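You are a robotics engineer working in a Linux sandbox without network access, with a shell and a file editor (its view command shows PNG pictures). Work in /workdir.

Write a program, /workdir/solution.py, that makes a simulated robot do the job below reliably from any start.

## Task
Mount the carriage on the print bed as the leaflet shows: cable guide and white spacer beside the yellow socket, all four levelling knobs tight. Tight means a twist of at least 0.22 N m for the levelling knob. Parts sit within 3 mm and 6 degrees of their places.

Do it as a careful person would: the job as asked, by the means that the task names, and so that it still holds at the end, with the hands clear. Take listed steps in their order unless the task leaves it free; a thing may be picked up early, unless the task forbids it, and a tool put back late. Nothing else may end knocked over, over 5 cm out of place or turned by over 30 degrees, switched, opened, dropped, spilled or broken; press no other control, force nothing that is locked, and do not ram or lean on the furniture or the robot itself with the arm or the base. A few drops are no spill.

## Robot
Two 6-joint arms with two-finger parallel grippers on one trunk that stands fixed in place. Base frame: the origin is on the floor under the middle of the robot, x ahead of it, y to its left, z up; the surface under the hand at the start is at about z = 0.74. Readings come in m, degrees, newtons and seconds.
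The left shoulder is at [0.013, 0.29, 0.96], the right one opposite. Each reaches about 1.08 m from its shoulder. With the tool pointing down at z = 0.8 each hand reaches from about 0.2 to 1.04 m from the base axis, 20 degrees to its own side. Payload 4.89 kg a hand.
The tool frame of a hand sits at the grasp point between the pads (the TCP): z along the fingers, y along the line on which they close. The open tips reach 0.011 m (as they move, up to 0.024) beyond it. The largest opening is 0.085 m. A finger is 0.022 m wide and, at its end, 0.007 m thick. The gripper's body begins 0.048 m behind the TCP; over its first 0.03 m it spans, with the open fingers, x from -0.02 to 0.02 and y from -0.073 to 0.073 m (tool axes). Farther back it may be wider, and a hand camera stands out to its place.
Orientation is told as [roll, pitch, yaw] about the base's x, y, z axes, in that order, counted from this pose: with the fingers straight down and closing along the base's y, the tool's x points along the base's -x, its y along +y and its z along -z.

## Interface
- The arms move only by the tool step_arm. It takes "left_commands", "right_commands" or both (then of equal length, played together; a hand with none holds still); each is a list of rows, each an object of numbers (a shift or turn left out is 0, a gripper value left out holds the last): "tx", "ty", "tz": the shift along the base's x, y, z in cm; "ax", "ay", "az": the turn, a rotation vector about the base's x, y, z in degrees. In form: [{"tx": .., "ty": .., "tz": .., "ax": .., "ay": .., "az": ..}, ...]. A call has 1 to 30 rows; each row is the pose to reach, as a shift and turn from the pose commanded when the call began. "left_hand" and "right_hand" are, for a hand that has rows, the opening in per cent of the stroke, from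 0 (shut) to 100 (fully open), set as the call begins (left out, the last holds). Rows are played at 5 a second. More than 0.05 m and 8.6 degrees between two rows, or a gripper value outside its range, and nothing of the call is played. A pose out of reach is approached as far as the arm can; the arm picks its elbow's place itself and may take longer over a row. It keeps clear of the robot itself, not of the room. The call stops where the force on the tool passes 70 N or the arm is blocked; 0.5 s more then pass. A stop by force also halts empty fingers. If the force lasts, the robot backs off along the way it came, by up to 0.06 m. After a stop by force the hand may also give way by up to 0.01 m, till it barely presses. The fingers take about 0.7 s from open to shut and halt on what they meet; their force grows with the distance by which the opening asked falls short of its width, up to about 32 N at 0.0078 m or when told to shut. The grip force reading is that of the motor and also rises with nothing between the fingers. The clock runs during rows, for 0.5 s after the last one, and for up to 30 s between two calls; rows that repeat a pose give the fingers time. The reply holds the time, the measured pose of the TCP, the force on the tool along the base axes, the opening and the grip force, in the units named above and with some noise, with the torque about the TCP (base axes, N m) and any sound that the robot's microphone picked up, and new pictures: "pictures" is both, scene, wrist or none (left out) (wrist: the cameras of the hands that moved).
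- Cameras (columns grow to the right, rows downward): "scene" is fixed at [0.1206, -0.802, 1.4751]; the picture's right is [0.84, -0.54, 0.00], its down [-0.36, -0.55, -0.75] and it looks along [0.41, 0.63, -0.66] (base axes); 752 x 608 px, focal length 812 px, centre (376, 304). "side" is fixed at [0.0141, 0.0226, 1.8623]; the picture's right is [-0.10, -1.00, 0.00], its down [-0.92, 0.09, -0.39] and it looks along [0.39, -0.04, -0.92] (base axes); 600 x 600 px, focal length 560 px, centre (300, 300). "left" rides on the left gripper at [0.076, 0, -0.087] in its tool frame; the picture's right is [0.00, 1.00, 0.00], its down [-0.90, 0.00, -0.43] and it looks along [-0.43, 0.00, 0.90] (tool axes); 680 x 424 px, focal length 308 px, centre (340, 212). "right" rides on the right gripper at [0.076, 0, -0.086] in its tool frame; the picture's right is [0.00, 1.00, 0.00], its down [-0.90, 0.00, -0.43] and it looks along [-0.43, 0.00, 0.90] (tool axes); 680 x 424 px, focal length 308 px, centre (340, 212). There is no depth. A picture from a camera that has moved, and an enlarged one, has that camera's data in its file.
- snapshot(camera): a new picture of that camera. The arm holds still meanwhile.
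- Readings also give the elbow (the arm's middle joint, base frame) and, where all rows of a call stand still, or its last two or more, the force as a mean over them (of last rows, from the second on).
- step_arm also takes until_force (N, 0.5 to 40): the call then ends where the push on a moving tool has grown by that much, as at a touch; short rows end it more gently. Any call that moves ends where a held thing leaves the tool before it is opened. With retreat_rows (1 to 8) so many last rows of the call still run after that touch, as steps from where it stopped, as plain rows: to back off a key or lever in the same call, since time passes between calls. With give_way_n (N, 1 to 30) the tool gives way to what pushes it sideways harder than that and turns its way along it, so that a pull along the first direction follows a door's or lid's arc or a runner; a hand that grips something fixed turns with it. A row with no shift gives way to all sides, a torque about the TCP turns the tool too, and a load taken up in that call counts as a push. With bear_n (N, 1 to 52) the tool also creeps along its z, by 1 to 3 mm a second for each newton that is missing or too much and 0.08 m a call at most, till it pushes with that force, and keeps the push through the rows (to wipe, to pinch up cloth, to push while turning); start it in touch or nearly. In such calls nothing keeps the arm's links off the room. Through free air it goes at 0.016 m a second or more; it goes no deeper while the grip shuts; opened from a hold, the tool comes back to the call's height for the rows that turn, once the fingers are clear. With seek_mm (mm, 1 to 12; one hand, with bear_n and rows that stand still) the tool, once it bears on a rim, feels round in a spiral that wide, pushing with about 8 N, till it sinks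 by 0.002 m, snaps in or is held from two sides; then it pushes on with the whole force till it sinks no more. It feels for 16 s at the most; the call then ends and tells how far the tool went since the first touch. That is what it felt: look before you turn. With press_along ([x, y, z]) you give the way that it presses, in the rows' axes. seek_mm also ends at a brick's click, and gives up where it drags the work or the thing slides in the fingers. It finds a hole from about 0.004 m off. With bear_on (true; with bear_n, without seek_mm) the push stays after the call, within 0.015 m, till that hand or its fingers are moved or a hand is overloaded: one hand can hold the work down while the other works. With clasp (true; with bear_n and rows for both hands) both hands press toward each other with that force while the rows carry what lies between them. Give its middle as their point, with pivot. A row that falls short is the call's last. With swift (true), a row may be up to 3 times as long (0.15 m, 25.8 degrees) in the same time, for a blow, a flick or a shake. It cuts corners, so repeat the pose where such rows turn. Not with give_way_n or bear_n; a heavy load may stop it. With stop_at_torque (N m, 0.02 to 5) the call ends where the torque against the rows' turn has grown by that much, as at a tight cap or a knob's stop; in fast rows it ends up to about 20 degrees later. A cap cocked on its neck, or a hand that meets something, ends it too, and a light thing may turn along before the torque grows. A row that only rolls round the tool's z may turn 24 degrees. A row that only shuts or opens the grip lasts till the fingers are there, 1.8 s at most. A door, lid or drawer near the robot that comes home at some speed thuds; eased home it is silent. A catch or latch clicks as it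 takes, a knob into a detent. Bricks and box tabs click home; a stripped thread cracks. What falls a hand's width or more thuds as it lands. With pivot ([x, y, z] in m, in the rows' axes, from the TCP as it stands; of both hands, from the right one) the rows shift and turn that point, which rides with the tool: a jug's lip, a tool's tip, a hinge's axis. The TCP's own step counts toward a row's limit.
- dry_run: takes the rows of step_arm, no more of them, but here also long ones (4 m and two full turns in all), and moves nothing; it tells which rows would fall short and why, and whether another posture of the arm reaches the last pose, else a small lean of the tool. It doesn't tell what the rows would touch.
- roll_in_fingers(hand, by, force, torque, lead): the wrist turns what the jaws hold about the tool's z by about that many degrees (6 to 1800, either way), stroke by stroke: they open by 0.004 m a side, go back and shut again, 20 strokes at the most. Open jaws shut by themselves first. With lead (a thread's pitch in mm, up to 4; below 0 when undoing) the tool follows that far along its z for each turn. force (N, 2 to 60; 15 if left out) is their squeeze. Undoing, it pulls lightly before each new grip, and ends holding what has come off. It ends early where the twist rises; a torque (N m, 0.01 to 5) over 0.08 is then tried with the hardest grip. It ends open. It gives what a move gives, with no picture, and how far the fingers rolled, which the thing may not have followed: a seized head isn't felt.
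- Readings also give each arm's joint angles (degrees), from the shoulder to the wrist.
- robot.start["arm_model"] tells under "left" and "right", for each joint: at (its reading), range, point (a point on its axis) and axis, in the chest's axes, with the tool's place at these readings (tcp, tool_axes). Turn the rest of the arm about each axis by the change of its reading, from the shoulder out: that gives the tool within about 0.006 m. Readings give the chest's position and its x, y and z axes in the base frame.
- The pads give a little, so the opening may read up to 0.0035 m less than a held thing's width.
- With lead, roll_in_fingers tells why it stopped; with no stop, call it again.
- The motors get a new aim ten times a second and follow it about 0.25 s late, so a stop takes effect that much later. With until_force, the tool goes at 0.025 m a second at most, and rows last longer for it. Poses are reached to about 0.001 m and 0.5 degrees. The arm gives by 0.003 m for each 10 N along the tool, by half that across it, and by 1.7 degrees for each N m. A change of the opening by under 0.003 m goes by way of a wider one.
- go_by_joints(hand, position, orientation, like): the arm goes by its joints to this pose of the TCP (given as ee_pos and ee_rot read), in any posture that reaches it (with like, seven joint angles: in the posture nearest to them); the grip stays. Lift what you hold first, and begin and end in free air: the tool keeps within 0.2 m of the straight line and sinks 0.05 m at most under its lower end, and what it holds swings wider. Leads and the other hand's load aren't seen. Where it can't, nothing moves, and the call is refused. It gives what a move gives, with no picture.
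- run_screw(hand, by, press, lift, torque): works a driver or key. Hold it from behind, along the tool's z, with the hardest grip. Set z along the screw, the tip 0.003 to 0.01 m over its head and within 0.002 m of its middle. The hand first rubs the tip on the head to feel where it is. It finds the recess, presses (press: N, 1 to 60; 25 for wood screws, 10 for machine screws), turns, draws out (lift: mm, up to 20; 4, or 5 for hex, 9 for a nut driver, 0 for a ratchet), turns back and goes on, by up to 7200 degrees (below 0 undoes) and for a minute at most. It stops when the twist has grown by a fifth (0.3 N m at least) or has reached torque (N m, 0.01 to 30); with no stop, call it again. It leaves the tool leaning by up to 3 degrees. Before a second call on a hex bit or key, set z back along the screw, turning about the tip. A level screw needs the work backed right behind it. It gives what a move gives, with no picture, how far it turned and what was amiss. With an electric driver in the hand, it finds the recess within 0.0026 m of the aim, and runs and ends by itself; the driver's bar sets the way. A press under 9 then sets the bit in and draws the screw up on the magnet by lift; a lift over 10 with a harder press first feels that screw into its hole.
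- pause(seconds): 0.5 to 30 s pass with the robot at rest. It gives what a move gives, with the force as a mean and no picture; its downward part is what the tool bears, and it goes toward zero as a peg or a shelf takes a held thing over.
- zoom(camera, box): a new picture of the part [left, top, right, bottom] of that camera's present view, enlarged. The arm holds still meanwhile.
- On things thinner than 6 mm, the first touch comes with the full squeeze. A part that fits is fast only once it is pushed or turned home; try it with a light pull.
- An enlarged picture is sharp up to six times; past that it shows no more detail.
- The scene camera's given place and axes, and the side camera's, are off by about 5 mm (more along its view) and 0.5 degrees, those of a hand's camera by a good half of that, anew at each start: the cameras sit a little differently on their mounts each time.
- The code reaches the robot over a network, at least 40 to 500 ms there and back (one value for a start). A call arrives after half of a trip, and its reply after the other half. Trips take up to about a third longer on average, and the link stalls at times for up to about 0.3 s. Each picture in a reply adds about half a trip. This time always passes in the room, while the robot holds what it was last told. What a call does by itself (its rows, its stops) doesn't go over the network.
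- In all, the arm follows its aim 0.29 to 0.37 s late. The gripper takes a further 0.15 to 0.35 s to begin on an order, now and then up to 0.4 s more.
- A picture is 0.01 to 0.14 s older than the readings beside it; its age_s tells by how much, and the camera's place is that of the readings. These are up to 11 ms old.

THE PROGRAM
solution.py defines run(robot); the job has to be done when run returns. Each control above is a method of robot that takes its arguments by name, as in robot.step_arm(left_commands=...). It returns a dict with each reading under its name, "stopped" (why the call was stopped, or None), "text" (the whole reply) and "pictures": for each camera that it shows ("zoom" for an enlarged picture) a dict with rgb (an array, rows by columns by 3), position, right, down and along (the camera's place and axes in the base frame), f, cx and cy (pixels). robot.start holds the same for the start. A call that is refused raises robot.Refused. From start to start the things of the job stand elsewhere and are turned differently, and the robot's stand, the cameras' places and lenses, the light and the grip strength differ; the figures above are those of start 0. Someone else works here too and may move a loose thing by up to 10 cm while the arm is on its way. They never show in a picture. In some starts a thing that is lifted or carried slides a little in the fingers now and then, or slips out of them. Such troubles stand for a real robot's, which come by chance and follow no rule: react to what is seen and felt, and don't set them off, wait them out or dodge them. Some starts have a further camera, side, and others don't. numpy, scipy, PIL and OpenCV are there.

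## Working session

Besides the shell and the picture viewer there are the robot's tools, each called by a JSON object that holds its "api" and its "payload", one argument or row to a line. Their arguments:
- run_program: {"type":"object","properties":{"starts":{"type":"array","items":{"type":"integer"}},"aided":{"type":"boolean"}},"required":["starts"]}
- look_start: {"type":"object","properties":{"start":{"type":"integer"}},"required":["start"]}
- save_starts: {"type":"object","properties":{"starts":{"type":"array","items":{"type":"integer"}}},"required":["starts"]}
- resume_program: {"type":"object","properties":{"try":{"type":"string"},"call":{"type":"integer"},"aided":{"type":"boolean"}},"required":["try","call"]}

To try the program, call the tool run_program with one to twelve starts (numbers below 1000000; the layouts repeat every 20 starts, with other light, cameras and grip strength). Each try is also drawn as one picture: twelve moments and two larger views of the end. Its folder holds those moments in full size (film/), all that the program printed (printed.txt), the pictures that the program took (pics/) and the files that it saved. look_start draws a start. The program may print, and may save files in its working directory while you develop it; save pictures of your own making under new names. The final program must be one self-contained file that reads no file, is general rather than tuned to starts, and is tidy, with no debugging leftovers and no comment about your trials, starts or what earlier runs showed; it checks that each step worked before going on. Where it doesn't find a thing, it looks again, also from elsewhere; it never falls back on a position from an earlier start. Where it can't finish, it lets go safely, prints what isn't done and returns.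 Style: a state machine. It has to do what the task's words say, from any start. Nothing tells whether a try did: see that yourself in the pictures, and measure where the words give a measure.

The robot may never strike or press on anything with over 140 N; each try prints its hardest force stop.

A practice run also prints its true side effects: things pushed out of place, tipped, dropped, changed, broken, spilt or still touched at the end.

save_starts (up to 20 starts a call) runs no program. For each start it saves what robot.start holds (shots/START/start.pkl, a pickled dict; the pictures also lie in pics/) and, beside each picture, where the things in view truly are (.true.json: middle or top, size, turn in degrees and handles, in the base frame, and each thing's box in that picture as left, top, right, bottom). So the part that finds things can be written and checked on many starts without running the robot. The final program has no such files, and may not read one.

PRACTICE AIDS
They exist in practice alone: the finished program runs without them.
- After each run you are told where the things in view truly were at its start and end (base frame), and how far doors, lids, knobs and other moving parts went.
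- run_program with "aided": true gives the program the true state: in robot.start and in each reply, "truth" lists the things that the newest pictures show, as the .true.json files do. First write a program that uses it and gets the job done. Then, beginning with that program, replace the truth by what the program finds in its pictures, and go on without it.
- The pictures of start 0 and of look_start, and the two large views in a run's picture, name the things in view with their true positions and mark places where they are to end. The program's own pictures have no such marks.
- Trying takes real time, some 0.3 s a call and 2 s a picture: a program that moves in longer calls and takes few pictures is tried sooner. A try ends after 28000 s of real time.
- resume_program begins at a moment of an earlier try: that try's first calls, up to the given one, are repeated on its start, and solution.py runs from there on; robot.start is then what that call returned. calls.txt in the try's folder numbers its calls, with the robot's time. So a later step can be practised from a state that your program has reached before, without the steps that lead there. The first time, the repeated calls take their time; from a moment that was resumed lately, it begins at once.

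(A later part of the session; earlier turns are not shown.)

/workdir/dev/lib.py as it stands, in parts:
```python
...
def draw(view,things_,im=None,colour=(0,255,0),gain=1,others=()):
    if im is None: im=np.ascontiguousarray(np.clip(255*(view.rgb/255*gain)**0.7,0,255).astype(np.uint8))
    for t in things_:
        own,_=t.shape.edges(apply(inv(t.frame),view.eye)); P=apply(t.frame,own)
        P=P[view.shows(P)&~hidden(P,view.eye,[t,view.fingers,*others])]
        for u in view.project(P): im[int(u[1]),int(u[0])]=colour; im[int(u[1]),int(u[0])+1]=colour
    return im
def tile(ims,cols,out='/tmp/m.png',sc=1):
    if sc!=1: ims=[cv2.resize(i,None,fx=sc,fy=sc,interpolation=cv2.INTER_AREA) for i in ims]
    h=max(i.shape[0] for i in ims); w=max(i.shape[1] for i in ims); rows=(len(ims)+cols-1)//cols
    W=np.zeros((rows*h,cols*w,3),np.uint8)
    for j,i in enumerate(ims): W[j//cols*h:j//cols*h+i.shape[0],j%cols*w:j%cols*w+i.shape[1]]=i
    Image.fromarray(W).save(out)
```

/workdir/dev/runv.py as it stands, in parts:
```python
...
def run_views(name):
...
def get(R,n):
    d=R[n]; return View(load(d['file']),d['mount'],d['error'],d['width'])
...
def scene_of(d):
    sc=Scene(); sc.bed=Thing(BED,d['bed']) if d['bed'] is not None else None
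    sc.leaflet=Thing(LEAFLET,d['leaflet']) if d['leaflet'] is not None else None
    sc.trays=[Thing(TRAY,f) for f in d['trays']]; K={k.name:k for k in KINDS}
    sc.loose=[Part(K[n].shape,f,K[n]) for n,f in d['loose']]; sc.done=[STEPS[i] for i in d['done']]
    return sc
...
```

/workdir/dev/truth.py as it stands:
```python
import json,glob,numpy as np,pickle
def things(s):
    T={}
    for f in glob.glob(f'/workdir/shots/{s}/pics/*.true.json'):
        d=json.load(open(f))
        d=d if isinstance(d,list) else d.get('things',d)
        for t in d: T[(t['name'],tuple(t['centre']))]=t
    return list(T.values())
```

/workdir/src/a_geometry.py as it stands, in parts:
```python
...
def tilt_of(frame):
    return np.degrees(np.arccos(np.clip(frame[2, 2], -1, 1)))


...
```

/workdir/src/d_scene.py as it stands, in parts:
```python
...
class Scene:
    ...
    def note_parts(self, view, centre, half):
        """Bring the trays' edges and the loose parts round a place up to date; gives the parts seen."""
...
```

```bash
cd /workdir; cat src/d_scene.py
```

```text
# ---------------------------------------------------------------- the parts and the leaflet's steps

@dataclass(frozen=True)
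class Grip:
    """A way to hold a part: across this width, at this point of it, with the hand at these yaws to it."""
    width: float
    centre: tuple
    yaws: tuple
    price: float = 0.0


@dataclass(frozen=True, eq=False)
class Pose:
    """How a part may rest on a floor, and the yaws to its pattern at which that is tried in a picture."""
    frame: np.ndarray
    yaws: tuple = (0,)


@dataclass(frozen=True, eq=False)
class Kind:
    name: str
    shape: Shape
    pattern: Pattern
    poses: tuple               # the first is upright
    turns: tuple               # turns about its own z that leave it as it was
    grips: tuple
    either_end_up: bool = False
    heights: tuple = (2,)      # over the table, where it is looked for
    least_fit: float = 0.12

    @property
    def is_round(self):
        return len(self.turns) > 2


@dataclass(eq=False)
class Part(Thing):
    kind: Kind

    @property
    def shows_yaw(self):
        return not self.kind.is_round or abs(self.frame[2, 2]) < 0.7

    @property
    def leans(self):
        return abs(wrap(tilt_of(self.frame), 90)) > 0.1


@dataclass(frozen=True)
class Step:
    kind: Kind
    seat: tuple       # in the bed's frame

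    def __str__(self):
        return f"the {self.kind.name} at {self.seat[:2]} mm on the bed"


def spacer_kind(name, shape, pattern):
    lying = Pose(frame_at(z=8, pitch=90) @ frame_at(z=-shape.height / 2), tuple(range(0, 180, 30)))
    return Kind(name, shape, pattern, (UPRIGHT, lying), ALL_ROUND, (Grip(16, (0, 0, 8), ALL_ROUND),), either_end_up=True)


ALL_ROUND = tuple(range(0, 360, 15))
UPRIGHT = Pose(np.eye(4))
GUIDE_POSES = (Pose(frame_at(y=-11.5), (0, 180)),
               Pose(frame_at(0, -7.5, 34, roll=-90), ()),
               *(Pose(frame_at(z=12, pitch=pitch) @ frame_at(0, -11.5, -7.5), (0, 180)) for pitch in (90, -90)),
               Pose(frame_at(0, -11.5, 15, pitch=180), (0, 180)))
KNOB_POSES = (UPRIGHT, Pose(frame_at(-9.4, 0, 19.7, pitch=90), ()), Pose(frame_at(z=15, pitch=180)))
THE_GUIDE = Kind("cable guide", GUIDE, GUIDE_PATTERN, GUIDE_POSES, (0,),
                 (Grip(24, (0, 24, 8.5), (90, -90)), Grip(20, (0, 24, 9.5), (0, 180), price=3)))
THE_WHITE = spacer_kind("white spacer", WHITE_SPACER, WHITE_PATTERN)
THE_ORANGE = spacer_kind("orange spacer", ORANGE_SPACER, ORANGE_PATTERN)
THE_CARRIAGE = Kind("carriage", CARRIAGE, CARRIAGE_PATTERN, (UPRIGHT,), (0, 180), (Grip(20, (0, 0, 11.5), (90, -90)),),
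                    heights=(2, 20, 38), least_fit=0.25)
THE_KNOB = Kind("levelling knob", KNOB, KNOB_PATTERN, KNOB_POSES, ALL_ROUND, (Grip(39.5, (0, 0, 8), ALL_ROUND),))
KINDS = (THE_CARRIAGE, THE_KNOB, THE_GUIDE, THE_ORANGE, THE_WHITE)      # each masks those after it

STEPS = (Step(THE_GUIDE, (*STUDS[0], 0)),
         Step(THE_WHITE, (*STUDS[0], GUIDE.prisms[0].high)),
         *(Step(THE_ORANGE, (*STUDS[i], 0)) for i in (1, 3, 2)),
         Step(THE_CARRIAGE, (0, 0, CARRIAGE_SEAT)),
         *(Step(THE_KNOB, (*STUDS[i], KNOB_SEAT)) for i in (0, 2, 1, 3)))


def apart(first, second):
    return norm((first.middle - second.middle)[:2])


# ---------------------------------------------------------------- what is known of the table

GOOD_FIT = 0.33


def fit_quality(fit):
    return fit[1]


def refit(view, part):
    """The part slid onto its edges in the view, in the ways that its pose leaves free, and the agreement."""
    lean = 3 * part.leans
    return refine(view, part, (5, 5, lean, lean, lean, 12 * part.shows_yaw), coarsest=4)


class Scene:
    def __init__(self):
        self.bed = self.leaflet = None
        self.trays, self.loose, self.done = [], [], []

    @property
    def level(self):
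        return self.bed.place[2] - BED_THICKNESS if self.bed else TABLE_GUESS

    def seated(self, step):
        return Part(step.kind.shape, self.bed.frame @ frame_at(*step.seat), step.kind)

    @property
    def landmarks(self):
        """The leaflet, the socket and what is mounted: things that hide others or look like them."""
        socket = Thing(Shape((SOCKET,)), self.bed.frame)
        return [thing for thing in (self.leaflet, socket, *map(self.seated, self.done)) if thing]

    def obstacles(self, but=None):
        things = (Thing(TABLE, frame_at(z=self.level)), self.bed, self.leaflet, *self.trays, *self.loose,
                  *(self.seated(step) for step in self.done if step is not but))
        return Obstacles([thing for thing in things if thing and thing is not but])

    def resting(self, view, frame):
        """A frame found in the view, moved along the line of sight onto whatever bears it."""
        floors = [(self.seated(step), prism) for step in self.done if step.kind is THE_CARRIAGE
                  for prism in CARRIAGE.prisms[:3]]
        floors += [(self.bed, BED.prisms[0]), *((tray, TRAY.prisms[1]) for tray in self.trays)]
        for thing, prism in floors:
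            place = on_sight(view.eye, frame[:3, 3], thing.place[2] + prism.high)
            if prism.side_distance(apply(inv(thing.frame), place)) < 0:
                return frame_at(*place, yaw_of(frame))
        return frame_at(*on_sight(view.eye, frame[:3, 3], self.level), yaw_of(frame))

    def identify(self, view, kind, frame):
        """The part in that one of its poses which fits the picture best, and the agreement."""
        floor, fits = self.resting(view, frame), []
        for pose in kind.poses:
            fits += [refit(view, Part(kind.shape, floor @ frame_at(yaw=yaw) @ pose.frame, kind)) for yaw in pose.yaws]
            if kind.either_end_up and fits[0][1] > GOOD_FIT:
                break
        part, agreement = max(fits, key=fit_quality)
        log('   poses', kind.name, np.array([fit[1] for fit in fits])) if not kind.either_end_up else None  #D
        if kind is THE_CARRIAGE and agreement < 0.45 or kind is THE_KNOB and agreement < GOOD_FIT:
            for rise in (5, 20, 35):
                spread = (8, 8, 12, 8, 8, 5 * part.shows_yaw)
                leaning, leaning_agreement = refine(view, part.along_sight(view.eye, rise), spread, coarsest=8)
                log('   leaning', kind.name, stance_of(leaning.frame), agreement, leaning_agreement)  #D
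                fits.append((leaning, leaning_agreement - 0.07))
        return max(fits, key=fit_quality)

    def note_trays(self, views, centre, half):
        found = [match for view in views for match in search(view, TRAY_PATTERN, np.r_[centre, self.level], half)]
        fresh = []
        for frame, _ in sorted(found, key=lambda match: -match[1]):
            tray = Thing(TRAY, frame)
            if all(apart(tray, other) > 200 for other in (self.bed, *fresh)):
                fresh.append(tray)
        self.trays = fresh + [tray for tray in self.trays if all(apart(tray, other) > 200 for other in fresh)]
        log('trays', [stance_of(t.frame)[:4] for t in self.trays])  #D

    def note_parts(self, view, centre, half):
        """Bring the trays' edges and the loose parts round a place up to date; gives the parts seen."""
        self.trays = [refine(view, tray, (3, 3, 0, 0, 0, 1), others=self.loose, tint=not_wood)[0] for tray in self.trays]
        log('   trays', [stance_of(t.frame)[:4] for t in self.trays])  #D
        wanted = {step.kind for step in STEPS if step not in self.done}
        seen = []
        for kind in (kind for kind in KINDS if kind in wanted):
            behind = [thing for thing in self.landmarks + seen if thing.shape is not CARRIAGE or kind is THE_WHITE]
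            # From some sides a spacer that lies looks like one that stands, so what is known counts for more.
            fits = [refit(view, part) for part in self.loose if part.kind is kind and norm(part.middle[:2] - centre) < half]
            fits = [(part, agreement + 0.1) for part, agreement in fits if agreement > GOOD_FIT]
            for height in kind.heights:
                matches = search(view, kind.pattern, np.r_[centre, self.level + height], half, behind)
                fits += [self.identify(view, kind, frame) for frame, _ in matches]
                if any(agreement > GOOD_FIT for _, agreement in fits):
                    break
            for part, agreement in sorted(fits, key=fit_quality, reverse=True):
                if agreement > kind.least_fit and all(apart(part, other) > part.shape.span for other in seen if other.kind is kind):
                    seen.append(part)
                    log('   seen', kind.name, part.middle, round(yaw_of(part.frame)), round(tilt_of(part.frame)), agreement)  #D
        self.loose = seen + [part for part in self.loose if all(other.distance(part.middle) > 6 for other in seen)]
        return seen

    def note_bed(self, view, others=()):
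        """Bring the bed's frame up to date; tells whether the view fixed it."""
        for spans, enough in (((2.5, 1.5), 6), ((15, 6, 3, 1.5), 15)):
            frame, agreeing = fit_bed(view, self.bed.frame, [*self.landmarks, *others], spans)
            log('bed', len(agreeing), firmness(agreeing), (stance_of(frame) - stance_of(self.bed.frame))[:4])  #D
            if len(agreeing) >= 45 and firmness(agreeing) >= enough:
                self.bed = self.bed.at(frame)
                return True
        return False


# ---------------------------------------------------------------- planning

GRASP_ROOM = 8.0      # how much wider than the part the fingers come down
OVER_STUDS = 14.0     # how far over the studs' tops things are carried
KNOB_OPENING = 50.0
MOST_TILT = 66.0      # of the hand


@dataclass(frozen=True, eq=False)
class Plan:
    """Where the hand takes or leaves a part, with the fingers' opening there."""
    stance: np.ndarray
    opening: float
    drop: float = 0.0      # how far the part sinks by itself once it is let go


def cheapest(offers, surcharge):
    """The plans of (price, plan) offers, by price plus surcharge; a surcharge of None rules a plan out."""
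    heap = [(price, False, index) for index, (price, _) in enumerate(offers)]
    heapq.heapify(heap)
    while heap:
        price, complete, index = heapq.heappop(heap)
        if complete:
            yield offers[index][1]
        elif (extra := surcharge(offers[index][1])) is not None:
            heapq.heappush(heap, (price + extra, True, index))


def held_as(part, stance):
    """The part in the frame of a hand that has gripped it from this stance."""
    frame = inv(frame_at(*stance)) @ part.frame
    if part.kind.either_end_up and frame[2, 2] < 0:
        frame = frame @ frame_at(z=part.shape.height, pitch=180)
    return part.at(frame)


def grip_frames(part, grip):
    """Frames at the grip's centre, with y along the line on which the fingers close and x level."""
    for yaw in grip.yaws:
        x, y, z = part.frame[:3, :3] @ heading(yaw + 90)
        if abs(z) < (0.45 if part.leans else 0.01):
            yield frame_at(*apply(part.frame, grip.centre), np.degrees(np.arctan2(-x, y)), 0, np.degrees(np.arcsin(z)))


def grasps(scene, hand, part, failed):
    """Ways to take a part that keep clear of everything else, one for each direction, the best first.

    The tilt that a part needs to come upright is shared between taking it and leaving it.
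    """
    offers = []
    for grip in part.kind.grips:
        for frame, pitch in product(grip_frames(part, grip), (0, 10, -10, 20, -20, 30, -30, 35, -35)):
            stance = hand.stance_for(frame @ frame_at(pitch=pitch) @ frame_at(z=finger_length(grip.width)))
            price = (grip.price + (pitch ** 2 + tilt_of(held_as(part, stance).frame) ** 2) / 200 + abs(stance[3]) / 200
                     + 3 * sum(abs(stance[3] - other[3]) < 25 for other in failed))
            for depth, offset in product((4, 2, 0.5, -1), (0, -3, 3, -6, 6)):
                plan = Plan(shifted(stance, frame[:3, :3] @ (offset, 0, -depth)), grip.width + GRASP_ROOM)
                offers.append((price - depth / 3 + abs(offset) / 6, plan))
    others, itself, directions = scene.obstacles(but=part), Obstacles([part]), set()

    def surcharge(plan):
        if tuple(plan.stance[3:]) in directions or not hand.may_reach(plan.stance):
            return None
        opened, shut = hand.body(plan.stance, plan.opening), hand.body(plan.stance, plan.opening - GRASP_ROOM)
        gap = min(others.gap(*opened, shut[0]), itself.gap(*opened))
        return max(0.0, 3.5 - gap) + 10 * (gap < 1.2) if gap > 0 else None

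    for plan in cheapest(offers, surcharge):
        if tuple(plan.stance[3:]) not in directions:
            directions.add(tuple(plan.stance[3:]))
            yield plan


def rests(scene, hand, load, width):
    """Ways to put a load down where it is free all round, upright if that can be done; the best first."""
    offers, parts = [], [*scene.loose, *map(scene.seated, scene.done)]
    floors = [scene.bed.frame, *(tray.frame @ frame_at(z=TRAY_FLOOR) for tray in scene.trays)]
    for floor, x, y in product(floors, (0, -55, 55), (0, -55, 55)):
        spot = floor @ frame_at(x, y)
        room = min([60, *(part.distance(spot[:3, 3] + 12 * UP) for part in parts)])
        for pose, yaw in product(load.kind.poses[:2], range(0, 360, 45)):
            frame = spot @ frame_at(yaw=yaw) @ pose.frame @ inv(load.frame)
            if tilt_of(frame) < MOST_TILT:
                stance = hand.stance_for(frame)
                price = (tilt_of(pose.frame) - room / 4 + (abs(x) + abs(y)) / 50 + abs(stance[3] - hand.pan(stance)[0]) / 50
                         + norm((spot - floors[0])[:3, 3]) / 100)
                offers += [(price + 3 * drop, Plan(raised(stance, drop), width + GRASP_ROOM, drop)) for drop in (0, 3, 9)]
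    obstacles = scene.obstacles()

    def surcharge(plan):
        if not hand.may_reach(plan.stance):
            return None
        lifted_load = load.at(frame_at(*raised(plan.stance, 3)) @ load.frame)
        return 0.0 if obstacles.gap(*hand.body(plan.stance, plan.opening)) > 0 and obstacles.gap(lifted_load) > 2 else None

    return cheapest(offers, surcharge)


def line_in_sight(scene, hand, stance, load):
    """How firmly a picture from this stance would fix the bed."""
    frame = frame_at(*stance)
    things = [*scene.landmarks, Thing(fingers(40), frame), *([load.at(frame @ load.frame)] if load else [])]
    inner, outer = (hand.would_see(stance, apply(scene.bed.frame, LINE_POINTS + side * LINE_NORMALS), things)
                    for side in (-2.5, 2.5))
    return firmness(inner & outer)


def rest_height(step):
    """How high over the bed a part comes to rest when it is slid onto its stud."""
    return step.seat[2] + (THREAD_LENGTH if step.kind is THE_KNOB else 0)


def over_stud(step, plan, gap):
    return raised(plan.stance, STUD_TOP + gap - rest_height(step) - plan.drop)


def mounts(scene, hand, load, width, step):
    """Ways to put a load onto its stud, the best first."""
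    if tilt_of(load.frame) > MOST_TILT:
        return iter(())
    offers = []
    for turn, (drop, room) in product(step.kind.turns, ((0, 7), (0, 4), (2, 7), (4, 7), (6, 7))):
        rest = scene.bed.frame @ frame_at(*step.seat[:2], rest_height(step) + drop, turn)
        stance = hand.stance_for(rest @ inv(load.frame))
        offers.append((abs(stance[3] - hand.stance[3]) / 100 + 0.8 * drop + (7 - room) / 3, Plan(stance, width + room, drop)))
    obstacles = scene.obstacles()

    def surcharge(plan):
        over = over_stud(step, plan, OVER_STUDS)
        if not (hand.may_reach(plan.stance) and hand.may_reach(over)):
            return None
        gap = obstacles.gap(*hand.body(plan.stance, plan.opening))
        return max(0.0, 3 - gap) + max(0, 25 - line_in_sight(scene, hand, over, load)) / 10 if gap > 0 else None

    return cheapest(offers, surcharge)


def bed_viewpoints(scene, hand, near):
    """Stances near the one given from which the bed is seen past the load, the best first."""
    obstacles = scene.obstacles()
    stances = [shifted(near, 0.3 * abs(ahead) * UP + ahead * heading(near[3])) for ahead in (-30, -60, 40, -90, 80)]
    free = [stance for stance in stances if hand.may_reach(stance) and obstacles.gap(*hand.solids(stance)) > 6]
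    log('viewpoints', [line_in_sight(scene, hand, stance, hand.load) for stance in [near, *free]])  #D
    return sorted([near, *free], key=lambda stance: -min(line_in_sight(scene, hand, stance, hand.load), 20))


def sweeps(scene, hand, step):
    """Runs of stances, in the order of turning, through which the hand can screw a knob down; the longest first."""
    knob = scene.seated(step)
    middle = np.r_[knob.place + (4 + finger_length(40)) * UP, 0, 0, 0]
    stances = [middle + [0, 0, 0, hand.pan(middle)[0] - 24 * turn, 0, 0] for turn in range(-6, 7)]
    obstacles = scene.obstacles(but=step)
    free = [hand.may_reach(stance) and obstacles.gap(*hand.body(stance, KNOB_OPENING)) > 2 for stance in stances]
    for count in range(len(stances), 3, -1):
        for first in range(len(stances) - count + 1):
            if all(free[first:first + count]):
                yield stances[first:first + count]


def lifted(scene, hand, stance):
    """The stance, raised till the hand and its load pass over everything but the leaflet."""
    lowest = min(thing.skin[:, 2].min() for thing in hand.solids(stance))
    return raised(stance, max(0.0, scene.level + BED_THICKNESS + STUD_TOP + OVER_STUDS - lowest))


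def route_to(scene, hand, goal):
    """Stances that lead up, across and down to the goal, clear of everything."""
    start, end = lifted(scene, hand, hand.stance), lifted(scene, hand, goal)
    obstacles = scene.obstacles()
    margin = min(7.0, *(obstacles.gap(*hand.solids(stance)) - 1 for stance in (start, end)))
    for back, up in ((0, 0), (0, 30), (80, 30), (-80, 30), (160, 60), (0, 150), (100, 150), (0, 300), (150, 300)):
        detour = [hand.within_reach(shifted(stance, [-back, 0, up])) for stance in (start, end) if up]
        route = [start, *detour, end]
        if (all(obstacles.gap(*hand.solids(stance)) > margin for stance in along(route, shift=15))
                and hand.reaches([*route, goal])):
            log('route', (back, up), goal) if up else None  #D
            return [*route, goal]
    return None
```

```bash
cd /workdir; cat src/e_job.py; cat dev/devlog.py dev/runv.py dev/build.py; ls runs | tail -40
```

```text
# ---------------------------------------------------------------- the job

# Viewpoints are (x, y, height over the table, yaw, pitch). All but the first lie round the bed's
# middle, and their y and yaw are those for the right hand.
OVERVIEWS = tuple((500, y, 390, 0, pitch) for y in (-100, 150, -350) for pitch in (20, -12))
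LEAFLET_VIEWS = ((40, -30, 360, 0, -12), (0, -180, 380, 0, -15), (0, 120, 380, 0, -15))
BED_VIEWS = ((30, 0, 260, 0, 8), (40, -50, 260, 45, 8))
CALIBRATION_VIEWS = ((70, -100, 210, 0, 22), (90, 30, 190, 80, 10), (-70, -60, 100, 90, 0), (-60, 80, 210, 0, -18),
                     (60, 70, 100, 0, 0), (80, -30, 190, -80, 10), (40, -80, 100, -90, 0))
SURVEYS = (((30, -330, 320, 0, 25), (30, -330, 320, 0, 0)),
           ((30, -80, 320, 0, 25), (30, -80, 320, 0, 0)),
           ((-40, -400, 320, 60, 20), (150, -250, 320, -50, 15)),
           ((30, 220, 320, 0, 25), (30, 220, 320, 0, 0)))

SNUG_TORQUE, TIGHT_TORQUE, TIGHT_PROOFS = 0.1, 0.29, 3
TROUBLES_PER_STEP, INSERT_TRIES = 8, 4


class State(Enum):
    RISE = auto()
    FIND_BED = auto()
    FIND_LEAFLET = auto()
    MEASURE_BED = auto()
    RECHECK = auto()
    CHOOSE = auto()
    SURVEY = auto()
    APPROACH = auto()
    GRASP = auto()
    CARRY = auto()
    REGRIP = auto()
    INSERT = auto()
    CHECK = auto()
    TIGHTEN = auto()
    INSPECT = auto()
    RECOVER = auto()
    WITHDRAW = auto()
    END = auto()


class Job:
    """The state machine; each state has a method of its name, which gives the next state."""

    def __init__(self, robot):
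        self.robot = robot
        self.left, self.right = Hand(robot, "left"), Hand(robot, "right")
        self.hand = self.right
        self.scene = Scene()
        self.tight = []
        self.part = None
        self.troubles, self.misses, self.failed_grasps = 0, 0, []

    def run(self):
        state = State.RISE
        while state is not State.END:
            log('STATE', state.name, self.step)  #D
            try:
                state = getattr(self, state.name.lower())()
            except (Trouble, self.robot.Refused) as trouble:
                print(f"Trouble in {state.name}: {trouble}")
                log(f"Trouble in {state.name}: {trouble}")  #D
                self.troubles += 1
                if state is State.WITHDRAW:
                    break
                state = State.RECOVER if self.troubles <= TROUBLES_PER_STEP else State.WITHDRAW
        self.report()

    def report(self):
        undone = [f"{step} is not mounted" for step in STEPS if step not in self.scene.done]
        undone += [f"{step} is not tight" for step in self.scene.done if self.needs_tightening(step)]
        print("Not done: " + "; ".join(undone) if undone else "The carriage is mounted and all four knobs are tight.")

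    def needs_tightening(self, step):
        return step.kind is THE_KNOB and step not in self.tight

    @property
    def step(self):
        """The first step that is not finished."""
        return next((step for step in STEPS if step not in self.scene.done or self.needs_tightening(step)), None)

    def step_finished(self):
        self.troubles, self.failed_grasps = 0, []
        return State.CHOOSE

    # ------------------------------------------------------------ moving about

    def travel(self, goal, opening=None):
        route = route_to(self.scene, self.hand, goal)
        if route is None:
            raise Trouble(f"the {self.hand.side} hand finds no clear way")
        self.hand.go(*route, opening=opening)

    def park(self):
        hand = self.hand
        self.travel(np.r_[hand.shoulder[:2] + [330, 90 * hand.outward], self.scene.level + 410, 0, 0, 0])

    def use(self, hand):
        if hand is not self.hand:
            self.park()
            self.hand = hand

    def hand_for(self, place):
        return self.left if place[1] > self.scene.bed.place[1] + 150 else self.right

    def views_from(self, viewpoints, centre, points=None):
        """Pictures from those of the viewpoints that the hand can get to."""
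        hand, mirror = self.hand, -self.hand.outward
        for x, y, height, yaw, pitch in viewpoints:
            stance = np.array([centre[0] + x, centre[1] + mirror * y, self.scene.level + height, mirror * yaw, pitch, 0])
            if route := route_to(self.scene, hand, hand.within_reach(stance)):
                hand.go(*route, opening=FULL_OPENING)
                yield hand.look(points)

    def calibrate_camera(self):
        """Learn how the camera sits on the hand from views of the bed."""
        hand, scene = self.hand, self.scene
        if hand.bed_height is None:
            views = list(self.views_from(CALIBRATION_VIEWS, scene.bed.place, apply(scene.bed.frame, LINE_POINTS)))
            result = calibrate(views, scene.bed.frame) if len(views) >= 5 else None
            if result is None:
                raise Trouble("the views of the bed disagree")
            scene.bed.frame, hand.mount_error = result
            hand.bed_height = scene.bed.place[2]
        scene.bed.frame[2, 3] = hand.bed_height

    def update_bed(self, near):
        """See from near this stance where exactly the bed stands now."""
        hand = self.hand
        for stance in bed_viewpoints(self.scene, hand, near)[:4]:
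            self.travel(stance)
            if self.scene.note_bed(hand.look(), [hand.carried] if hand.load else []):
                return
        raise Trouble("the bed is not where it was")

    def measure_load(self):
        """See how the part sits in the fingers; it is taken to have slid only if that fits clearly better."""
        hand = self.hand
        part, axes = hand.carried, frame_at(yaw=hand.stance[3])[:3, :3]
        view = hand.look(part.skin)
        turn = 0 if part.kind.is_round else 1
        slid, slid_fit = refine(view, part, (4, 1, 4, 0, 8, turn), axes, coarsest=4)
        level = part.at(frame_at(*(on_sight(view.eye, slid.middle, part.middle[2]) - part.middle)) @ part.frame)
        steady, steady_fit = max((refine(view, start, (1.5, 0.7, 0.4, 0, 0.5, turn), axes, coarsest=coarsest)
                                  for start, coarsest in ((part, 2), (level, 0.5))), key=lambda fit: fit[1])
        log_load(hand, view, steady, steady_fit, slid, slid_fit)  #D
        if max(steady_fit, slid_fit) < 0.15:
            raise Trouble(f"the {part.kind.name} is not seen in the fingers")
        hand.load = part.at(inv(view.hand) @ (slid if slid_fit > steady_fit + 0.05 else steady).frame)

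    def set_down(self):
        """Put the load down at a free place or, if the hand gets to none, right where it is."""
        hand, scene = self.hand, self.scene
        for plan in islice(rests(scene, hand, hand.load, hand.width), 20):
            if route := route_to(scene, hand, raised(plan.stance, 15)):
                hand.go(*route)
                break
        lowest = hand.carried.skin[:, 2].min()
        hand.feel(raised(hand.stance, scene.level - lowest - 3))
        log('set down', hand.stance, stance_of(hand.carried.frame))  #D
        scene.loose.append(hand.carried)
        hand.release(hand.width + GRASP_ROOM)

    # ------------------------------------------------------------ the states

    def rise(self):
        for hand in (self.left, self.right):
            hand.go(raised(hand.stance, max(0.0, TABLE_GUESS + 400 - hand.stance[2])))
        self.hand = self.left
        return State.FIND_BED

    def find_bed(self):
        scene, known = self.scene, self.scene.bed
        self.use(self.right)
        pattern, centre, half = BED_PATTERN, np.array([600, 0, scene.level + BED_THICKNESS]), 500
        if scene.done:
            pattern, centre, half = replace(BED_PATTERN, enough=0.55), known.place, 130
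        for view in self.views_from(OVERVIEWS, (0, 0)):
            if found := search(view, pattern, centre, half):
                frame = found[0][0]
                log('bed pattern', stance_of(frame), found[0][1])  #D
                break
        else:
            raise Trouble("the bed is nowhere to be seen")
        if scene.done:
            frame = frame @ frame_at(yaw=90 * round((yaw_of(known.frame) - yaw_of(frame)) / 90))
        scene.bed = Thing(BED, frame)
        return State.FIND_LEAFLET

    def find_leaflet(self):
        scene = self.scene
        for view in self.views_from(LEAFLET_VIEWS, scene.bed.place):
            if found := search(view, LEAFLET_PATTERN, scene.bed.place + [260, 0, -BED_THICKNESS], 200):
                scene.leaflet = Thing(LEAFLET, found[0][0] @ frame_at(pitch=-LEAFLET_SLOPE))
                log('leaflet', stance_of(scene.leaflet.frame), found[0][1])  #D
                break
        return State.MEASURE_BED

    def measure_bed(self):
        """Find the bed's exact place and, while nothing is mounted, which way its socket lies."""
        scene = self.scene
        if self.hand.bed_height:
            self.calibrate_camera()
        for view in self.views_from(BED_VIEWS + CALIBRATION_VIEWS, scene.bed.place, apply(scene.bed.frame, 1.3 * LINE_POINTS)):
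            frame, agreeing = fit_bed(view, scene.bed.frame, sink=0 if self.hand.bed_height else 10)
            log('bed found', stance_of(frame), len(agreeing), firmness(agreeing))  #D
            if firmness(agreeing) >= 15 and (scene.done or (frame := turned_to_socket(view, frame)) is not None):
                scene.bed.frame = frame
                self.calibrate_camera()
                return State.RECHECK if self.troubles else State.CHOOSE
        raise Trouble("the bed's line or its socket is not seen")

    def recheck(self):
        """After a trouble, the part may be on its stud all the same."""
        step = self.step
        if step and step not in self.scene.done:
            if self.in_place(step, rest_height(step), self.hand.look(self.scene.seated(step).skin)):
                self.scene.done.append(step)
        return State.CHOOSE

    def choose(self):
        step = self.step
        if step is None:
            return State.INSPECT
        if step in self.scene.done:
            return State.TIGHTEN
        seat = self.scene.seated(step)
        parts = [part for part in self.scene.loose if part.kind is step.kind]
        self.part = min(parts, key=lambda part: apart(part, seat) + 10 * tilt_of(part.frame), default=None)
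        return State.APPROACH if self.part else State.SURVEY

    def survey(self):
        scene, kind = self.scene, self.step.kind
        self.use(self.left if kind is THE_CARRIAGE else self.right)
        self.calibrate_camera()
        for viewpoints in SURVEYS:
            views = list(self.views_from(viewpoints, scene.bed.place))
            centre = self.hand.stance[:2]
            scene.note_trays(views, centre, 250)
            for view in views:
                scene.note_parts(view, centre, 330)
            if any(part.kind is kind for part in scene.loose):
                return State.CHOOSE
        raise Trouble(f"no {kind.name} is to be seen")

    def approach(self):
        """Look at the part from close by, as it may have been moved."""
        scene, part = self.scene, self.part
        self.use(self.hand_for(part.place))
        self.calibrate_camera()
        plan = self.best_grasp()
        self.travel(self.hand.within_reach(shifted(plan.stance, 90 * frame_at(*plan.stance)[:3, 2])), plan.opening)
        seen = scene.note_parts(self.hand.look(), part.middle[:2], 130)
        self.part = next((other for other in seen if other.kind is part.kind and apart(other, part) < 14), None)
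        if self.part is None:
            raise Trouble(f"the {part.kind.name} is not where it was")
        return State.GRASP

    def best_grasp(self):
        """The best grasp with which the part can be mounted or, failing that, put down more handily."""
        hand, scene = self.hand, self.scene
        for ways_on in (partial(mounts, step=self.step), rests):
            for plan in islice(grasps(scene, hand, self.part, self.failed_grasps), 16):
                load, width = held_as(self.part, plan.stance), plan.opening - GRASP_ROOM
                if any(ways_on(scene, hand, load, width)) and route_to(scene, hand, plan.stance):
                    return plan
        raise Trouble(f"there is no room to grip the {self.part.kind.name}")

    def grasp(self):
        hand, part = self.hand, self.part
        plan = self.best_grasp()
        log('grasp', plan.stance, plan.opening)  #D
        across = frame_at(*plan.stance)[:3, 1]
        above = shifted(plan.stance, 22 * (UP - across[2] * across))
        self.travel(above, plan.opening)
        seen, agreement = refine(hand.look(part.skin), part, (2, 2, 0, 0, 0, 3 * part.shows_yaw))
        log('still there', seen.middle - part.middle, agreement)  #D
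        if agreement < 0.24 or apart(seen, part) > 2.5:
            raise Trouble(f"the {part.kind.name} is not where it was")
        hand.settle(above, 0.9)
        self.failed_grasps.append(plan.stance)
        hand.feel(plan.stance)
        if hand.stance[2] - plan.stance[2] > 3.5:
            raise Trouble(f"the fingers met something beside the {part.kind.name}")
        hand.grip(0)
        log('shut', hand.width, hand.stance - plan.stance, hand.reading('grasp_force'))  #D
        if not -3.5 < hand.width - (plan.opening - GRASP_ROOM) < 1.5:
            hand.grip(plan.opening)
            raise Trouble(f"the fingers did not close on the {part.kind.name} as they should")
        self.failed_grasps.pop()
        load = held_as(part, plan.stance)
        miss = apply(inv(hand.frame), plan.stance[:3])
        hand.load = load.at(frame_at(miss[0], 0, miss[2]) @ load.frame)
        self.misses = 0
        self.scene.loose.remove(part)
        return State.CARRY

    def best_mount(self):
        hand, step = self.hand, self.step
        plans = mounts(self.scene, hand, hand.load, hand.width, step)
        return next((plan for plan in islice(plans, 12) if route_to(self.scene, hand, plan.stance)), None)

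    def carry(self):
        """Bring the part near its stud, and measure both the bed and the part."""
        plan = self.best_mount()
        if plan is None:
            return State.REGRIP
        self.update_bed(over_stud(self.step, plan, OVER_STUDS))
        self.measure_load()
        return State.INSERT

    def regrip(self):
        """Put the part down where it is free all round, to take it anew."""
        self.set_down()
        self.troubles += 1
        return State.CHOOSE if self.troubles <= TROUBLES_PER_STEP else State.WITHDRAW

    def insert(self):
        hand, step = self.hand, self.step
        plan = self.best_mount()
        if plan is None:
            return State.REGRIP
        entry, touch = over_stud(step, plan, 4), over_stud(step, plan, 0)
        self.travel(entry)
        hand.settle(entry, 0.6, apply(hand.load.frame, [(x, y, 0) for x, y, *_ in step.kind.shape.holes]))
        bottom = raised(plan.stance, 0 if plan.drop else -2)
        hand.feel(bottom, force=8 if step.kind.is_round else 4)
        log('insert', plan.stance, plan.opening, plan.drop, 'left', hand.stance[2] - plan.stance[2], 'of', entry[2] - plan.stance[2], 'off', apply(inv(self.scene.seated(step).frame), hand.carried.place), hand.reading('ft_force'))  #D
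        on_top = abs(hand.stance[2] - touch[2]) < 6
        as_expected = abs(hand.stance[2] - touch[2]) < 1.8
        if on_top and self.misses + as_expected > (step.kind is THE_CARRIAGE):
            hand.seek()
            log('seek', hand.stance - plan.stance)  #D
        if touch[2] - 6 > hand.stance[2] > plan.stance[2] + 2.5:
            hand.feel(raised(hand.stance, bottom[2] - hand.stance[2]), force=10)
            log('push', hand.stance - plan.stance)  #D
        if hand.stance[2] < plan.stance[2] + 2.5:
            hand.release(plan.opening)
            return State.CHECK
        if 1.8 < abs(hand.stance[2] - touch[2]) < 6:
            hand.correct_load_height(touch[2] - hand.stance[2])
        self.misses += 1
        if self.misses >= INSERT_TRIES:
            raise Trouble(f"the {step.kind.name} does not go onto its stud")
        return State.CARRY

    def in_place(self, step, height, view):
        """Does the picture show the part on its stud at this height?"""
        scene = self.scene
        expected = scene.seated(Step(step.kind, (*step.seat[:2], height)))
        others = [thing for thing in scene.landmarks if apart(thing, expected) > 1 or thing.shape is not expected.shape]
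        part, agreement = refine(view, expected, (1.5, 1.5, 0, 0, 0, 0 if step.kind.is_round else 4), others=others)
        miss = stance_of(inv(expected.frame) @ part.frame)
        log('in place', step, miss[:4], agreement)  #D
        return agreement > 0.21 and norm(miss[:2]) < 2.2 and abs(miss[3]) < 5

    def check(self):
        hand, step = self.hand, self.step
        for height in (55, 40):
            hand.go(hand.within_reach(raised(hand.stance, height)))
            self.scene.note_bed(hand.look(), [self.scene.seated(step)])
            if self.in_place(step, rest_height(step), hand.look(self.scene.seated(step).skin)):
                self.scene.done.append(step)
                return self.step_finished()
        raise Trouble(f"{step} is not in its place")

    def tighten(self):
        hand, scene, step = self.hand, self.scene, self.step
        self.update_bed(hand.stance)
        for sweep in sweeps(scene, hand, step):
            route = route_to(scene, hand, raised(sweep[0], THREAD_LENGTH + 20))
            if route and hand.reaches([*route, *sweep]):
                break
        else:
            raise Trouble("there is no room to turn the knob")
        log('sweep', sweep[0], sweep[-1][3])  #D
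        hand.go(*route, opening=KNOB_OPENING)
        hand.settle(route[-1], 0.7)
        hand.feel(raised(sweep[0], THREAD_LENGTH))
        self.screw_down(sweep[0][3], sweep[-1][3])
        self.update_bed(hand.within_reach(raised(hand.stance, 55)))
        if not self.in_place(step, KNOB_SEAT, hand.look(scene.seated(step).skin)):
            raise Trouble(f"{step} has not gone down")
        self.tight.append(step)
        return self.step_finished()

    def screw_down(self, first_yaw, last_yaw):
        """Run the knob down with a light grip, then pull it tight with the hardest one.

        A single reading of the torque is noisy, so the knob has to stand the full torque several times.
        """
        hand, turned, proofs = self.hand, 0.0, 0
        while turned < 1.5 * 360 * THREAD_LENGTH / THREAD_PITCH:
            start = hand.stance[3]
            snug = hand.twist(last_yaw - start, 35, lead=THREAD_PITCH, stop_at_torque=SNUG_TORQUE)
            turned += max(start - hand.stance[3], 120)
            log('stroke', turned, snug, hand.stance, hand.width, hand.reading('ft_force'), hand.reading('ft_torque'))  #D
            hand.twist(first_yaw - hand.stance[3], KNOB_OPENING)
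            if snug:
                hand.grip(0)
                torques = []  #D
                while proofs < TIGHT_PROOFS and first_yaw - hand.stance[3] < 68:
                    proofs += hand.wring(-6) >= TIGHT_TORQUE
                    torques.append(hand.reading('ft_torque')[2])  #D
                log('pull', proofs, np.array(torques), hand.width, hand.reading('grasp_force'), hand.reading('ft_force'))  #D
                hand.grip(KNOB_OPENING)
                if proofs == TIGHT_PROOFS:
                    return
                hand.twist(first_yaw - hand.stance[3], KNOB_OPENING)
        raise Trouble("the knob does not get tight")

    def inspect(self):
        """A last look at the whole."""
        scene = self.scene
        for view in self.views_from(BED_VIEWS, scene.bed.place, apply(scene.bed.frame, 1.1 * LINE_POINTS)):
            scene.note_bed(view)
            doubtful = [step for step in STEPS if step.kind in (THE_CARRIAGE, THE_KNOB)
                        and not self.in_place(step, step.seat[2], view)]
            if not doubtful:
                return State.WITHDRAW
        print("The last look did not confirm " + ", ".join(map(str, doubtful)))
        return State.WITHDRAW

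    def let_go(self):
        hand = self.hand
        if hand.load:
            hand.grip(0)
            self.set_down()
        hand.go(lifted(self.scene, hand, hand.stance))

    def recover(self):
        """Empty the hand, forget where the loose things were and look at everything anew."""
        self.let_go()
        self.scene.loose = []
        return State.FIND_BED

    def withdraw(self):
        self.let_go()
        self.park()
        return State.END


def run(robot):
    Job(robot).run()
np.set_printoptions(precision=2, suppress=True, linewidth=220)
import warnings; warnings.simplefilter('always')
_T = [0.0, 0]
def log(*a):
    with open('log.txt', 'a') as f: print('[%.0f]' % _T[0], *[round(x, 2) if isinstance(x, float) else x for x in a], file=f)
def trace(hand):
    r = hand.reply
    _T[0] = r['time']
    odd = [l for l in r['text'].split('\n') if not l.startswith(('left_', 'right_', 'chest', 'time', 'left joints', 'right joints', 'truth')) and l.strip()]
    if odd and r['time'] > 0: log('   >>', ' | '.join(odd)[:230].replace("; the commanded pose now lies on the row's line, as far along as the tool got", '').replace('; the commanded pose is now the measured one', '').replace('the force on the tool changed by as much as was asked', 'touch'))
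_N = [0]
_TRUTH = [None]
def keep(view, hand, reply):
    import pickle
    _N[0] += 1
    _TRUTH[0] = reply.get('truth')
    log('PIC', _N[0], hand.side, hand.stance, hand.width)
    job = _JOB[0]
    fr = lambda t: t and t.frame
    with open('views.pkl', 'ab') as f:
        pickle.dump(dict(n=_N[0], side=hand.side, mount=hand.stated_mount, error=hand.mount_error, width=hand.width, load=hand.load and (hand.load.kind.name, hand.load.frame),
                         truth=_TRUTH[0], bed=fr(job.scene.bed), leaflet=fr(job.scene.leaflet), trays=[t.frame for t in job.scene.trays], stance=hand.stance,
                         loose=[(p.kind.name, p.frame) for p in job.scene.loose], done=[STEPS.index(s) for s in job.scene.done]), f)
def brief(part, frame):
    f = inv(frame) @ part.frame
    return np.r_[apply(inv(frame), part.middle), np.degrees(np.arctan2(f[0, 2], f[2, 2]))].round(1)
def log_load(hand, view, steady, a, slid, b):
    t = ''
    if _TRUTH[0]:
        th = min(_TRUTH[0], key=lambda t: norm(1000 * np.array(t['centre']) - hand.carried.middle))
        mid = hand.carried.middle if hand.load.kind is not THE_GUIDE else apply(hand.carried.frame, [0, 11.5, 7.5])
        t = ('TRUE-was', ((1000 * np.array(th['centre']) - mid) @ view.hand[:3, :3]).round(1), th['tilt'])
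    w = brief(hand.carried, hand.frame)
    log('load', w, 'steady', (brief(steady, view.hand) - w).round(1), a, 'slid', (brief(slid, view.hand) - w).round(1), b, *t)
_JOB = [None]
def run(robot):
    _JOB[0] = Job(robot)
    _JOB[0].run()
from lib import *
import os
def run_views(name):
    D=f'/workdir/runs/{name}/'
    fs=[f for f in sorted(glob.glob(D+'pics/*.png')) if not os.path.basename(f).startswith('000')]
    out={}
    with open(D+'views.pkl','rb') as f:
        for p in fs:
            try: d=pickle.load(f)
            except EOFError: break
            d['file']=p; out[d['n']]=d
    return out
def get(R,n):
    d=R[n]; return View(load(d['file']),d['mount'],d['error'],d['width'])
if __name__=='__main__':
    R=run_views(sys.argv[1]); ims=[draw(get(R,int(n)),[]) for n in sys.argv[4:]]
    tile(ims,int(sys.argv[2]),sc=float(sys.argv[3]))
def scene_of(d):
    sc=Scene(); sc.bed=Thing(BED,d['bed']) if d['bed'] is not None else None
    sc.leaflet=Thing(LEAFLET,d['leaflet']) if d['leaflet'] is not None else None
    sc.trays=[Thing(TRAY,f) for f in d['trays']]; K={k.name:k for k in KINDS}
    sc.loose=[Part(K[n].shape,f,K[n]) for n,f in d['loose']]; sc.done=[STEPS[i] for i in d['done']]
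    return sc
def load_of(d,v):
    K={k.name:k for k in KINDS}
    return [Part(K[d['load'][0]].shape,v.hand@d['load'][1],K[d['load'][0]])] if d['load'] else []
def line_pic(R,n,bed=None):
    d=R[n]; v=get(R,n); sc=scene_of(d); bed=sc.bed.frame if bed is None else bed; oth=[*sc.landmarks,*load_of(d,v)]
    im=draw(v,[]); P=apply(bed,LINE_POINTS); ok=v.shows(P)&~hidden(P,v.eye,[v.fingers,*oth])
    for u in v.project(P[ok]): cv2.circle(im,(int(u[0]),int(u[1])),1,(255,0,255),-1)
    for u in trace_line(v,bed,8,oth)[1]: cv2.circle(im,(int(u[0]),int(u[1])),1,(0,255,0),-1)
    return im
"""build.py dev|final [extra file replacing d_job]"""
import sys,glob,re
mode=sys.argv[1]; fs=sorted(glob.glob('/workdir/src/[a-z]_*.py'))
extra=[a for a in sys.argv[2:]]
src=''.join(open(f).read() for f in fs)
if mode=='final':
    src=''.join(l for l in src.splitlines(True) if not l.rstrip().endswith('#D'))
else:
    src+='\n\n'+open('/workdir/dev/devlog.py').read()+''.join('\n\n'+open(e).read() for e in extra)
open('/workdir/solution.py','w').write(src); compile(src,'solution.py','exec'); print(len(src.splitlines()),'lines')
013_start13
013_start14
013_start15
013_start16
013_start17
013_start18
013_start19
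014_start0
014_start5
015_start0
015_start5
016_start0
016_start5
016_start7
017_start0
017_start5
017_start7
018_start7
019_start0
019_start5
020_start1
020_start10
020_start12
020_start15
020_start19
020_start2
020_start3
020_start4
020_start6
020_start9
021_start1
021_start11
021_start13
021_start14
021_start16
021_start17
021_start18
021_start19
021_start4
021_start8
```

```bash
cd /workdir; cat dev/lib.py dev/py; cat > /tmp/t_id.py <<'EOF'
from runv import *
import time
import lib
cases=[('021_start1',20),('021_start1',21),('021_start13',20),('021_start13',21),('021_start17',119),('021_start17',120),('021_start16',137),('021_start14',56),('021_start4',63)]
import core
EOF
ls dev/*.py | head -3; head -c 600 runs/021_start1/log.txt
```

```text
import sys, json, pickle, glob, time
import numpy as np
from PIL import Image
np.set_printoptions(precision=2,suppress=True,linewidth=200)
def log(*a): print(*a)
for f in sorted(glob.glob('/workdir/src/[a-z]_*.py')): exec(compile(open(f).read(),f,'exec'))
from truth import things
def load(path):
    path=path[:-4] if path.endswith('.png') else path
    d=json.load(open(path+'.json'))
    d['rgb']=np.array(Image.open(path+'.png').convert('RGB'))
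    return d
def stated(s,side):
    S=pickle.load(open(f'/workdir/shots/{s}/start.pkl','rb'))
    r,p,y=S[side+'_ee_rot']
    return inv(frame_at(*1000*np.array(S[side+'_ee_pos']),y,p,r))@camera_frame(S['pictures'][side])
def draw(view,things_,im=None,colour=(0,255,0),gain=1,others=()):
    if im is None: im=np.ascontiguousarray(np.clip(255*(view.rgb/255*gain)**0.7,0,255).astype(np.uint8))
    for t in things_:
        own,_=t.shape.edges(apply(inv(t.frame),view.eye)); P=apply(t.frame,own)
        P=P[view.shows(P)&~hidden(P,view.eye,[t,view.fingers,*others])]
        for u in view.project(P): im[int(u[1]),int(u[0])]=colour; im[int(u[1]),int(u[0])+1]=colour
    return im
def tile(ims,cols,out='/tmp/m.png',sc=1):
    if sc!=1: ims=[cv2.resize(i,None,fx=sc,fy=sc,interpolation=cv2.INTER_AREA) for i in ims]
    h=max(i.shape[0] for i in ims); w=max(i.shape[1] for i in ims); rows=(len(ims)+cols-1)//cols
    W=np.zeros((rows*h,cols*w,3),np.uint8)
    for j,i in enumerate(ims): W[j//cols*h:j//cols*h+i.shape[0],j%cols*w:j%cols*w+i.shape[1]]=i
    Image.fromarray(W).save(out)
#!/bin/bash
cd /workdir/dev; PYTHONPATH=/workdir/dev:$PYTHONPATH exec python "$@"
dev/base.py
dev/build.py
dev/core0.py
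[0] STATE RISE the cable guide at (-80, 80) mm on the bed
[4] STATE FIND_BED the cable guide at (-80, 80) mm on the bed
[11] PIC 1 right [ 499.   -97.7 1128.7    0.1   19.9   -0.2] 85.3
[11] bed pattern [408.01  51.95 747.    14.27   0.     0.  ] 0.98
[11] STATE FIND_LEAFLET the cable guide at (-80, 80) mm on the bed
[14] PIC 2 right [ 446.1   20.4 1103.9   -0.4  -11.9    0.6] 85.3
[14] leaflet [620.93  38.04 740.     2.29 -63.     0.  ] 1.0
[14] STATE MEASURE_BED the cable guide at (-80, 80) mm on the bed
[17] PIC 3 right [ 441.1   52.  1000.3    0.2    7.8   -0.1] 85.3
[17] bed found [409.81
```

```bash
cd /workdir; cat > /tmp/t_id.py <<'EOF'
from runv import *
cases=[('021_start1',20),('021_start1',21),('021_start13',20),('021_start13',21),('021_start17',119),('021_start17',120),('021_start16',137),('021_start14',56),('021_start4',63)]
ims=[]
for name,n in cases:
    R=run_views(name); d=R[n]; v=get(R,n); sc=scene_of(d); sc.loose=[]
    print('==',name,n,d['stance'])
    t=time.time()
    seen=sc.note_parts(v,d['stance'][:2],330)
    print('time',round(time.time()-t,1))
    if d['truth']:
        for p in seen:
            th=min(d['truth'],key=lambda t:norm(1000*np.array(t['centre'])-p.middle))
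            print('     ',p.kind.name,'|',th['name'],(1000*np.array(th['centre'])-p.middle).round(1),th.get('tilt'),round(tilt_of(p.frame)))
    ims.append(draw(v,seen))
tile(ims,3,sc=0.9)
EOF
dev/py /tmp/t_id.py 2>&1 | grep -v -e '   trays' -e '   seen' | cut -c1-170
```

```text
== 021_start1 20 [ 444.1 -278.2 1058.9   -0.1   -0.1    0.1]
   poses levelling knob [0.52 0.37]
   poses levelling knob [0.54 0.39]
   poses levelling knob [0.49 0.36]
   poses levelling knob [0.5  0.34]
time 11.0
      levelling knob | levelling knob [ 0.4 -0.6  0.5] 0 0
      levelling knob | levelling knob [ 0.2 -0.8  0.5] 0 0
      levelling knob | levelling knob [ 0.1 -0.8  0.5] 0 0
      levelling knob | levelling knob [ 0.5 -0.3  0.5] 0 0
      orange spacer | tall spacer [-0.1 -0.4  0. ] 90 90
      orange spacer | tall spacer [ 0.3 -0.6  1. ] 0 0
      orange spacer | tall spacer [ 0.8 -0.5  1. ] 0 0
      white spacer | short spacer [0.4 0.1 0.5] 0 0
== 021_start1 21 [269.7 -79.5 853.8 -58.4   0.2   0. ]
   poses cable guide [0.23 0.22 0.2  0.13 0.18 0.13 0.48 0.44]
time 20.8
      cable guide | cable guide [-5.6 11.   0.5] 180 180
      orange spacer | levelling knob [10.   5.3  0. ] 0 90
      orange spacer | levelling knob [178.2   0.7   4. ] 0 90
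      white spacer | cable guide [26.4 70.5  0. ] 180 90
      white spacer | levelling knob [ 54.3 -69.6   4. ] 0 90
      white spacer | levelling knob [ 43.9 -37.2   0. ] 0 90
      white spacer | cable guide [-70.   14.7   0. ] 180 90
      white spacer | levelling knob [-14.6 -79.8   4. ] 0 90
== 021_start13 20 [ 378.3 -313.4 1061.4   -0.1    0.1    0. ]
   poses levelling knob [0.52 0.38]
   poses levelling knob [0.5  0.34]
   poses levelling knob [0.48 0.35]
   poses levelling knob [0.5  0.34]
   poses cable guide [0.26 0.15 0.19 0.21 0.23 0.14 0.4  0.31]
time 9.4
      levelling knob | levelling knob [ 0.   0.8 -1. ] 0 0
      levelling knob | levelling knob [ 0.1  0.1 -1. ] 0 0
      levelling knob | levelling knob [ 0.3  0.2 -1. ] 0 0
      levelling knob | levelling knob [-0.1  0.3 -1. ] 0 0
      cable guide | cable guide [-11.4   1.9  -1. ] 180 180
      orange spacer | tall spacer [ 0.1 -0.2 -0.5] 0 0
      orange spacer | tall spacer [-0.1  0.2 -0.5] 0 0
      white spacer | short spacer [-0.4  0.7 -1. ] 0 0
== 021_start13 21 [504.2 -27.6 859.2  -9.9  -0.2  -0.2]
   poses cable guide [0.27 0.3  0.2  0.12 0.17 0.15 0.51 0.46]
time 10.8
      cable guide | cable guide [-11.9   2.9  -1. ] 180 180
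      orange spacer | tall spacer [-0.6  0.8 -0.5] 0 0
      orange spacer | levelling knob [-11.2   1.6  -1.5] 0 90
== 021_start17 119 [ 360.3 -189.1  861.5    0.    -0.1    0. ]
   poses levelling knob [0.41 0.49]
time 1.0
      levelling knob | levelling knob [ 0.4 -0.5 -0.3] 180 180
== 021_start17 120 [ 360.5 -188.1  791.2    0.    -0.1    0. ]
   poses levelling knob [0.22 0.35]
time 1.2
      levelling knob | levelling knob [ 0.4 -0.3 -0.3] 180 180
== 021_start16 137 [ 599.4 -136.4  860.4   60.     0.     0.2]
   poses levelling knob [0.5  0.34]
   poses levelling knob [0.49 0.33]
   poses levelling knob [0.5  0.34]
   poses levelling knob [0.31 0.26]
   leaning levelling knob [ 602.73 -135.91  743.72    0.1    -3.62   -3.28] 0.3084997565945118 0.3366642284708283
   leaning levelling knob [ 602.49 -136.25  744.06    0.11   -3.14   -4.14] 0.3084997565945118 0.3325450878302189
   leaning levelling knob [ 602.29 -136.59  745.38    0.11   -3.17   -3.82] 0.3084997565945118 0.3261256559300814
time 5.1
      levelling knob | levelling knob [-0.3 -0.2 -0.5] 0 0
      levelling knob | levelling knob [-1.  -0.1 -0.5] 0 0
      levelling knob | levelling knob [-0.7 -0.6 -0.5] 0 0
      levelling knob | levelling knob [0.  1.1 7.5] 157 0
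== 021_start14 56 [ 429.  -332.6 1060.5   -0.2   -0.3    0.2]
   poses levelling knob [0.53 0.39]
   poses levelling knob [0.47 0.33]
   poses levelling knob [0.47 0.35]
   poses levelling knob [0.49 0.34]
time 7.5
      levelling knob | levelling knob [ 0.3 -0.2 -0.9] 0 0
      levelling knob | levelling knob [ 0.  -0.7 -0.9] 0 0
      levelling knob | levelling knob [ 0.1 -0.2 -0.9] 0 0
      levelling knob | levelling knob [ 0.2 -0.6 -0.9] 0 0
      orange spacer | tall spacer [ 0.6 -0.3 -0.4] 0 0
== 021_start4 63 [446.1 -58.3 997.8  -0.1   7.8   0.2]
   poses carriage [0.09]
   leaning carriage [408.88 -56.25 783.08  91.26  -0.07  -0.08] 0.09097410713495456 0.5580332430388045
   leaning carriage [409.   -56.26 783.16  91.27   0.04   0.23] 0.09097410713495456 0.5560023136013814
   leaning carriage [408.88 -56.34 783.26  91.23  -0.05  -0.17] 0.09097410713495456 0.5558833864296103
   poses levelling knob [0.47 0.31]
   poses levelling knob [0.46 0.31]
time 11.1
      carriage | bed carriage [ 0.1 -0.7 -0.1] 0 0
      levelling knob | levelling knob [ 0.2 -0.8  0.3] 0 0
      levelling knob | levelling knob [ 0.2 -0.2  0.3] 0 0
```

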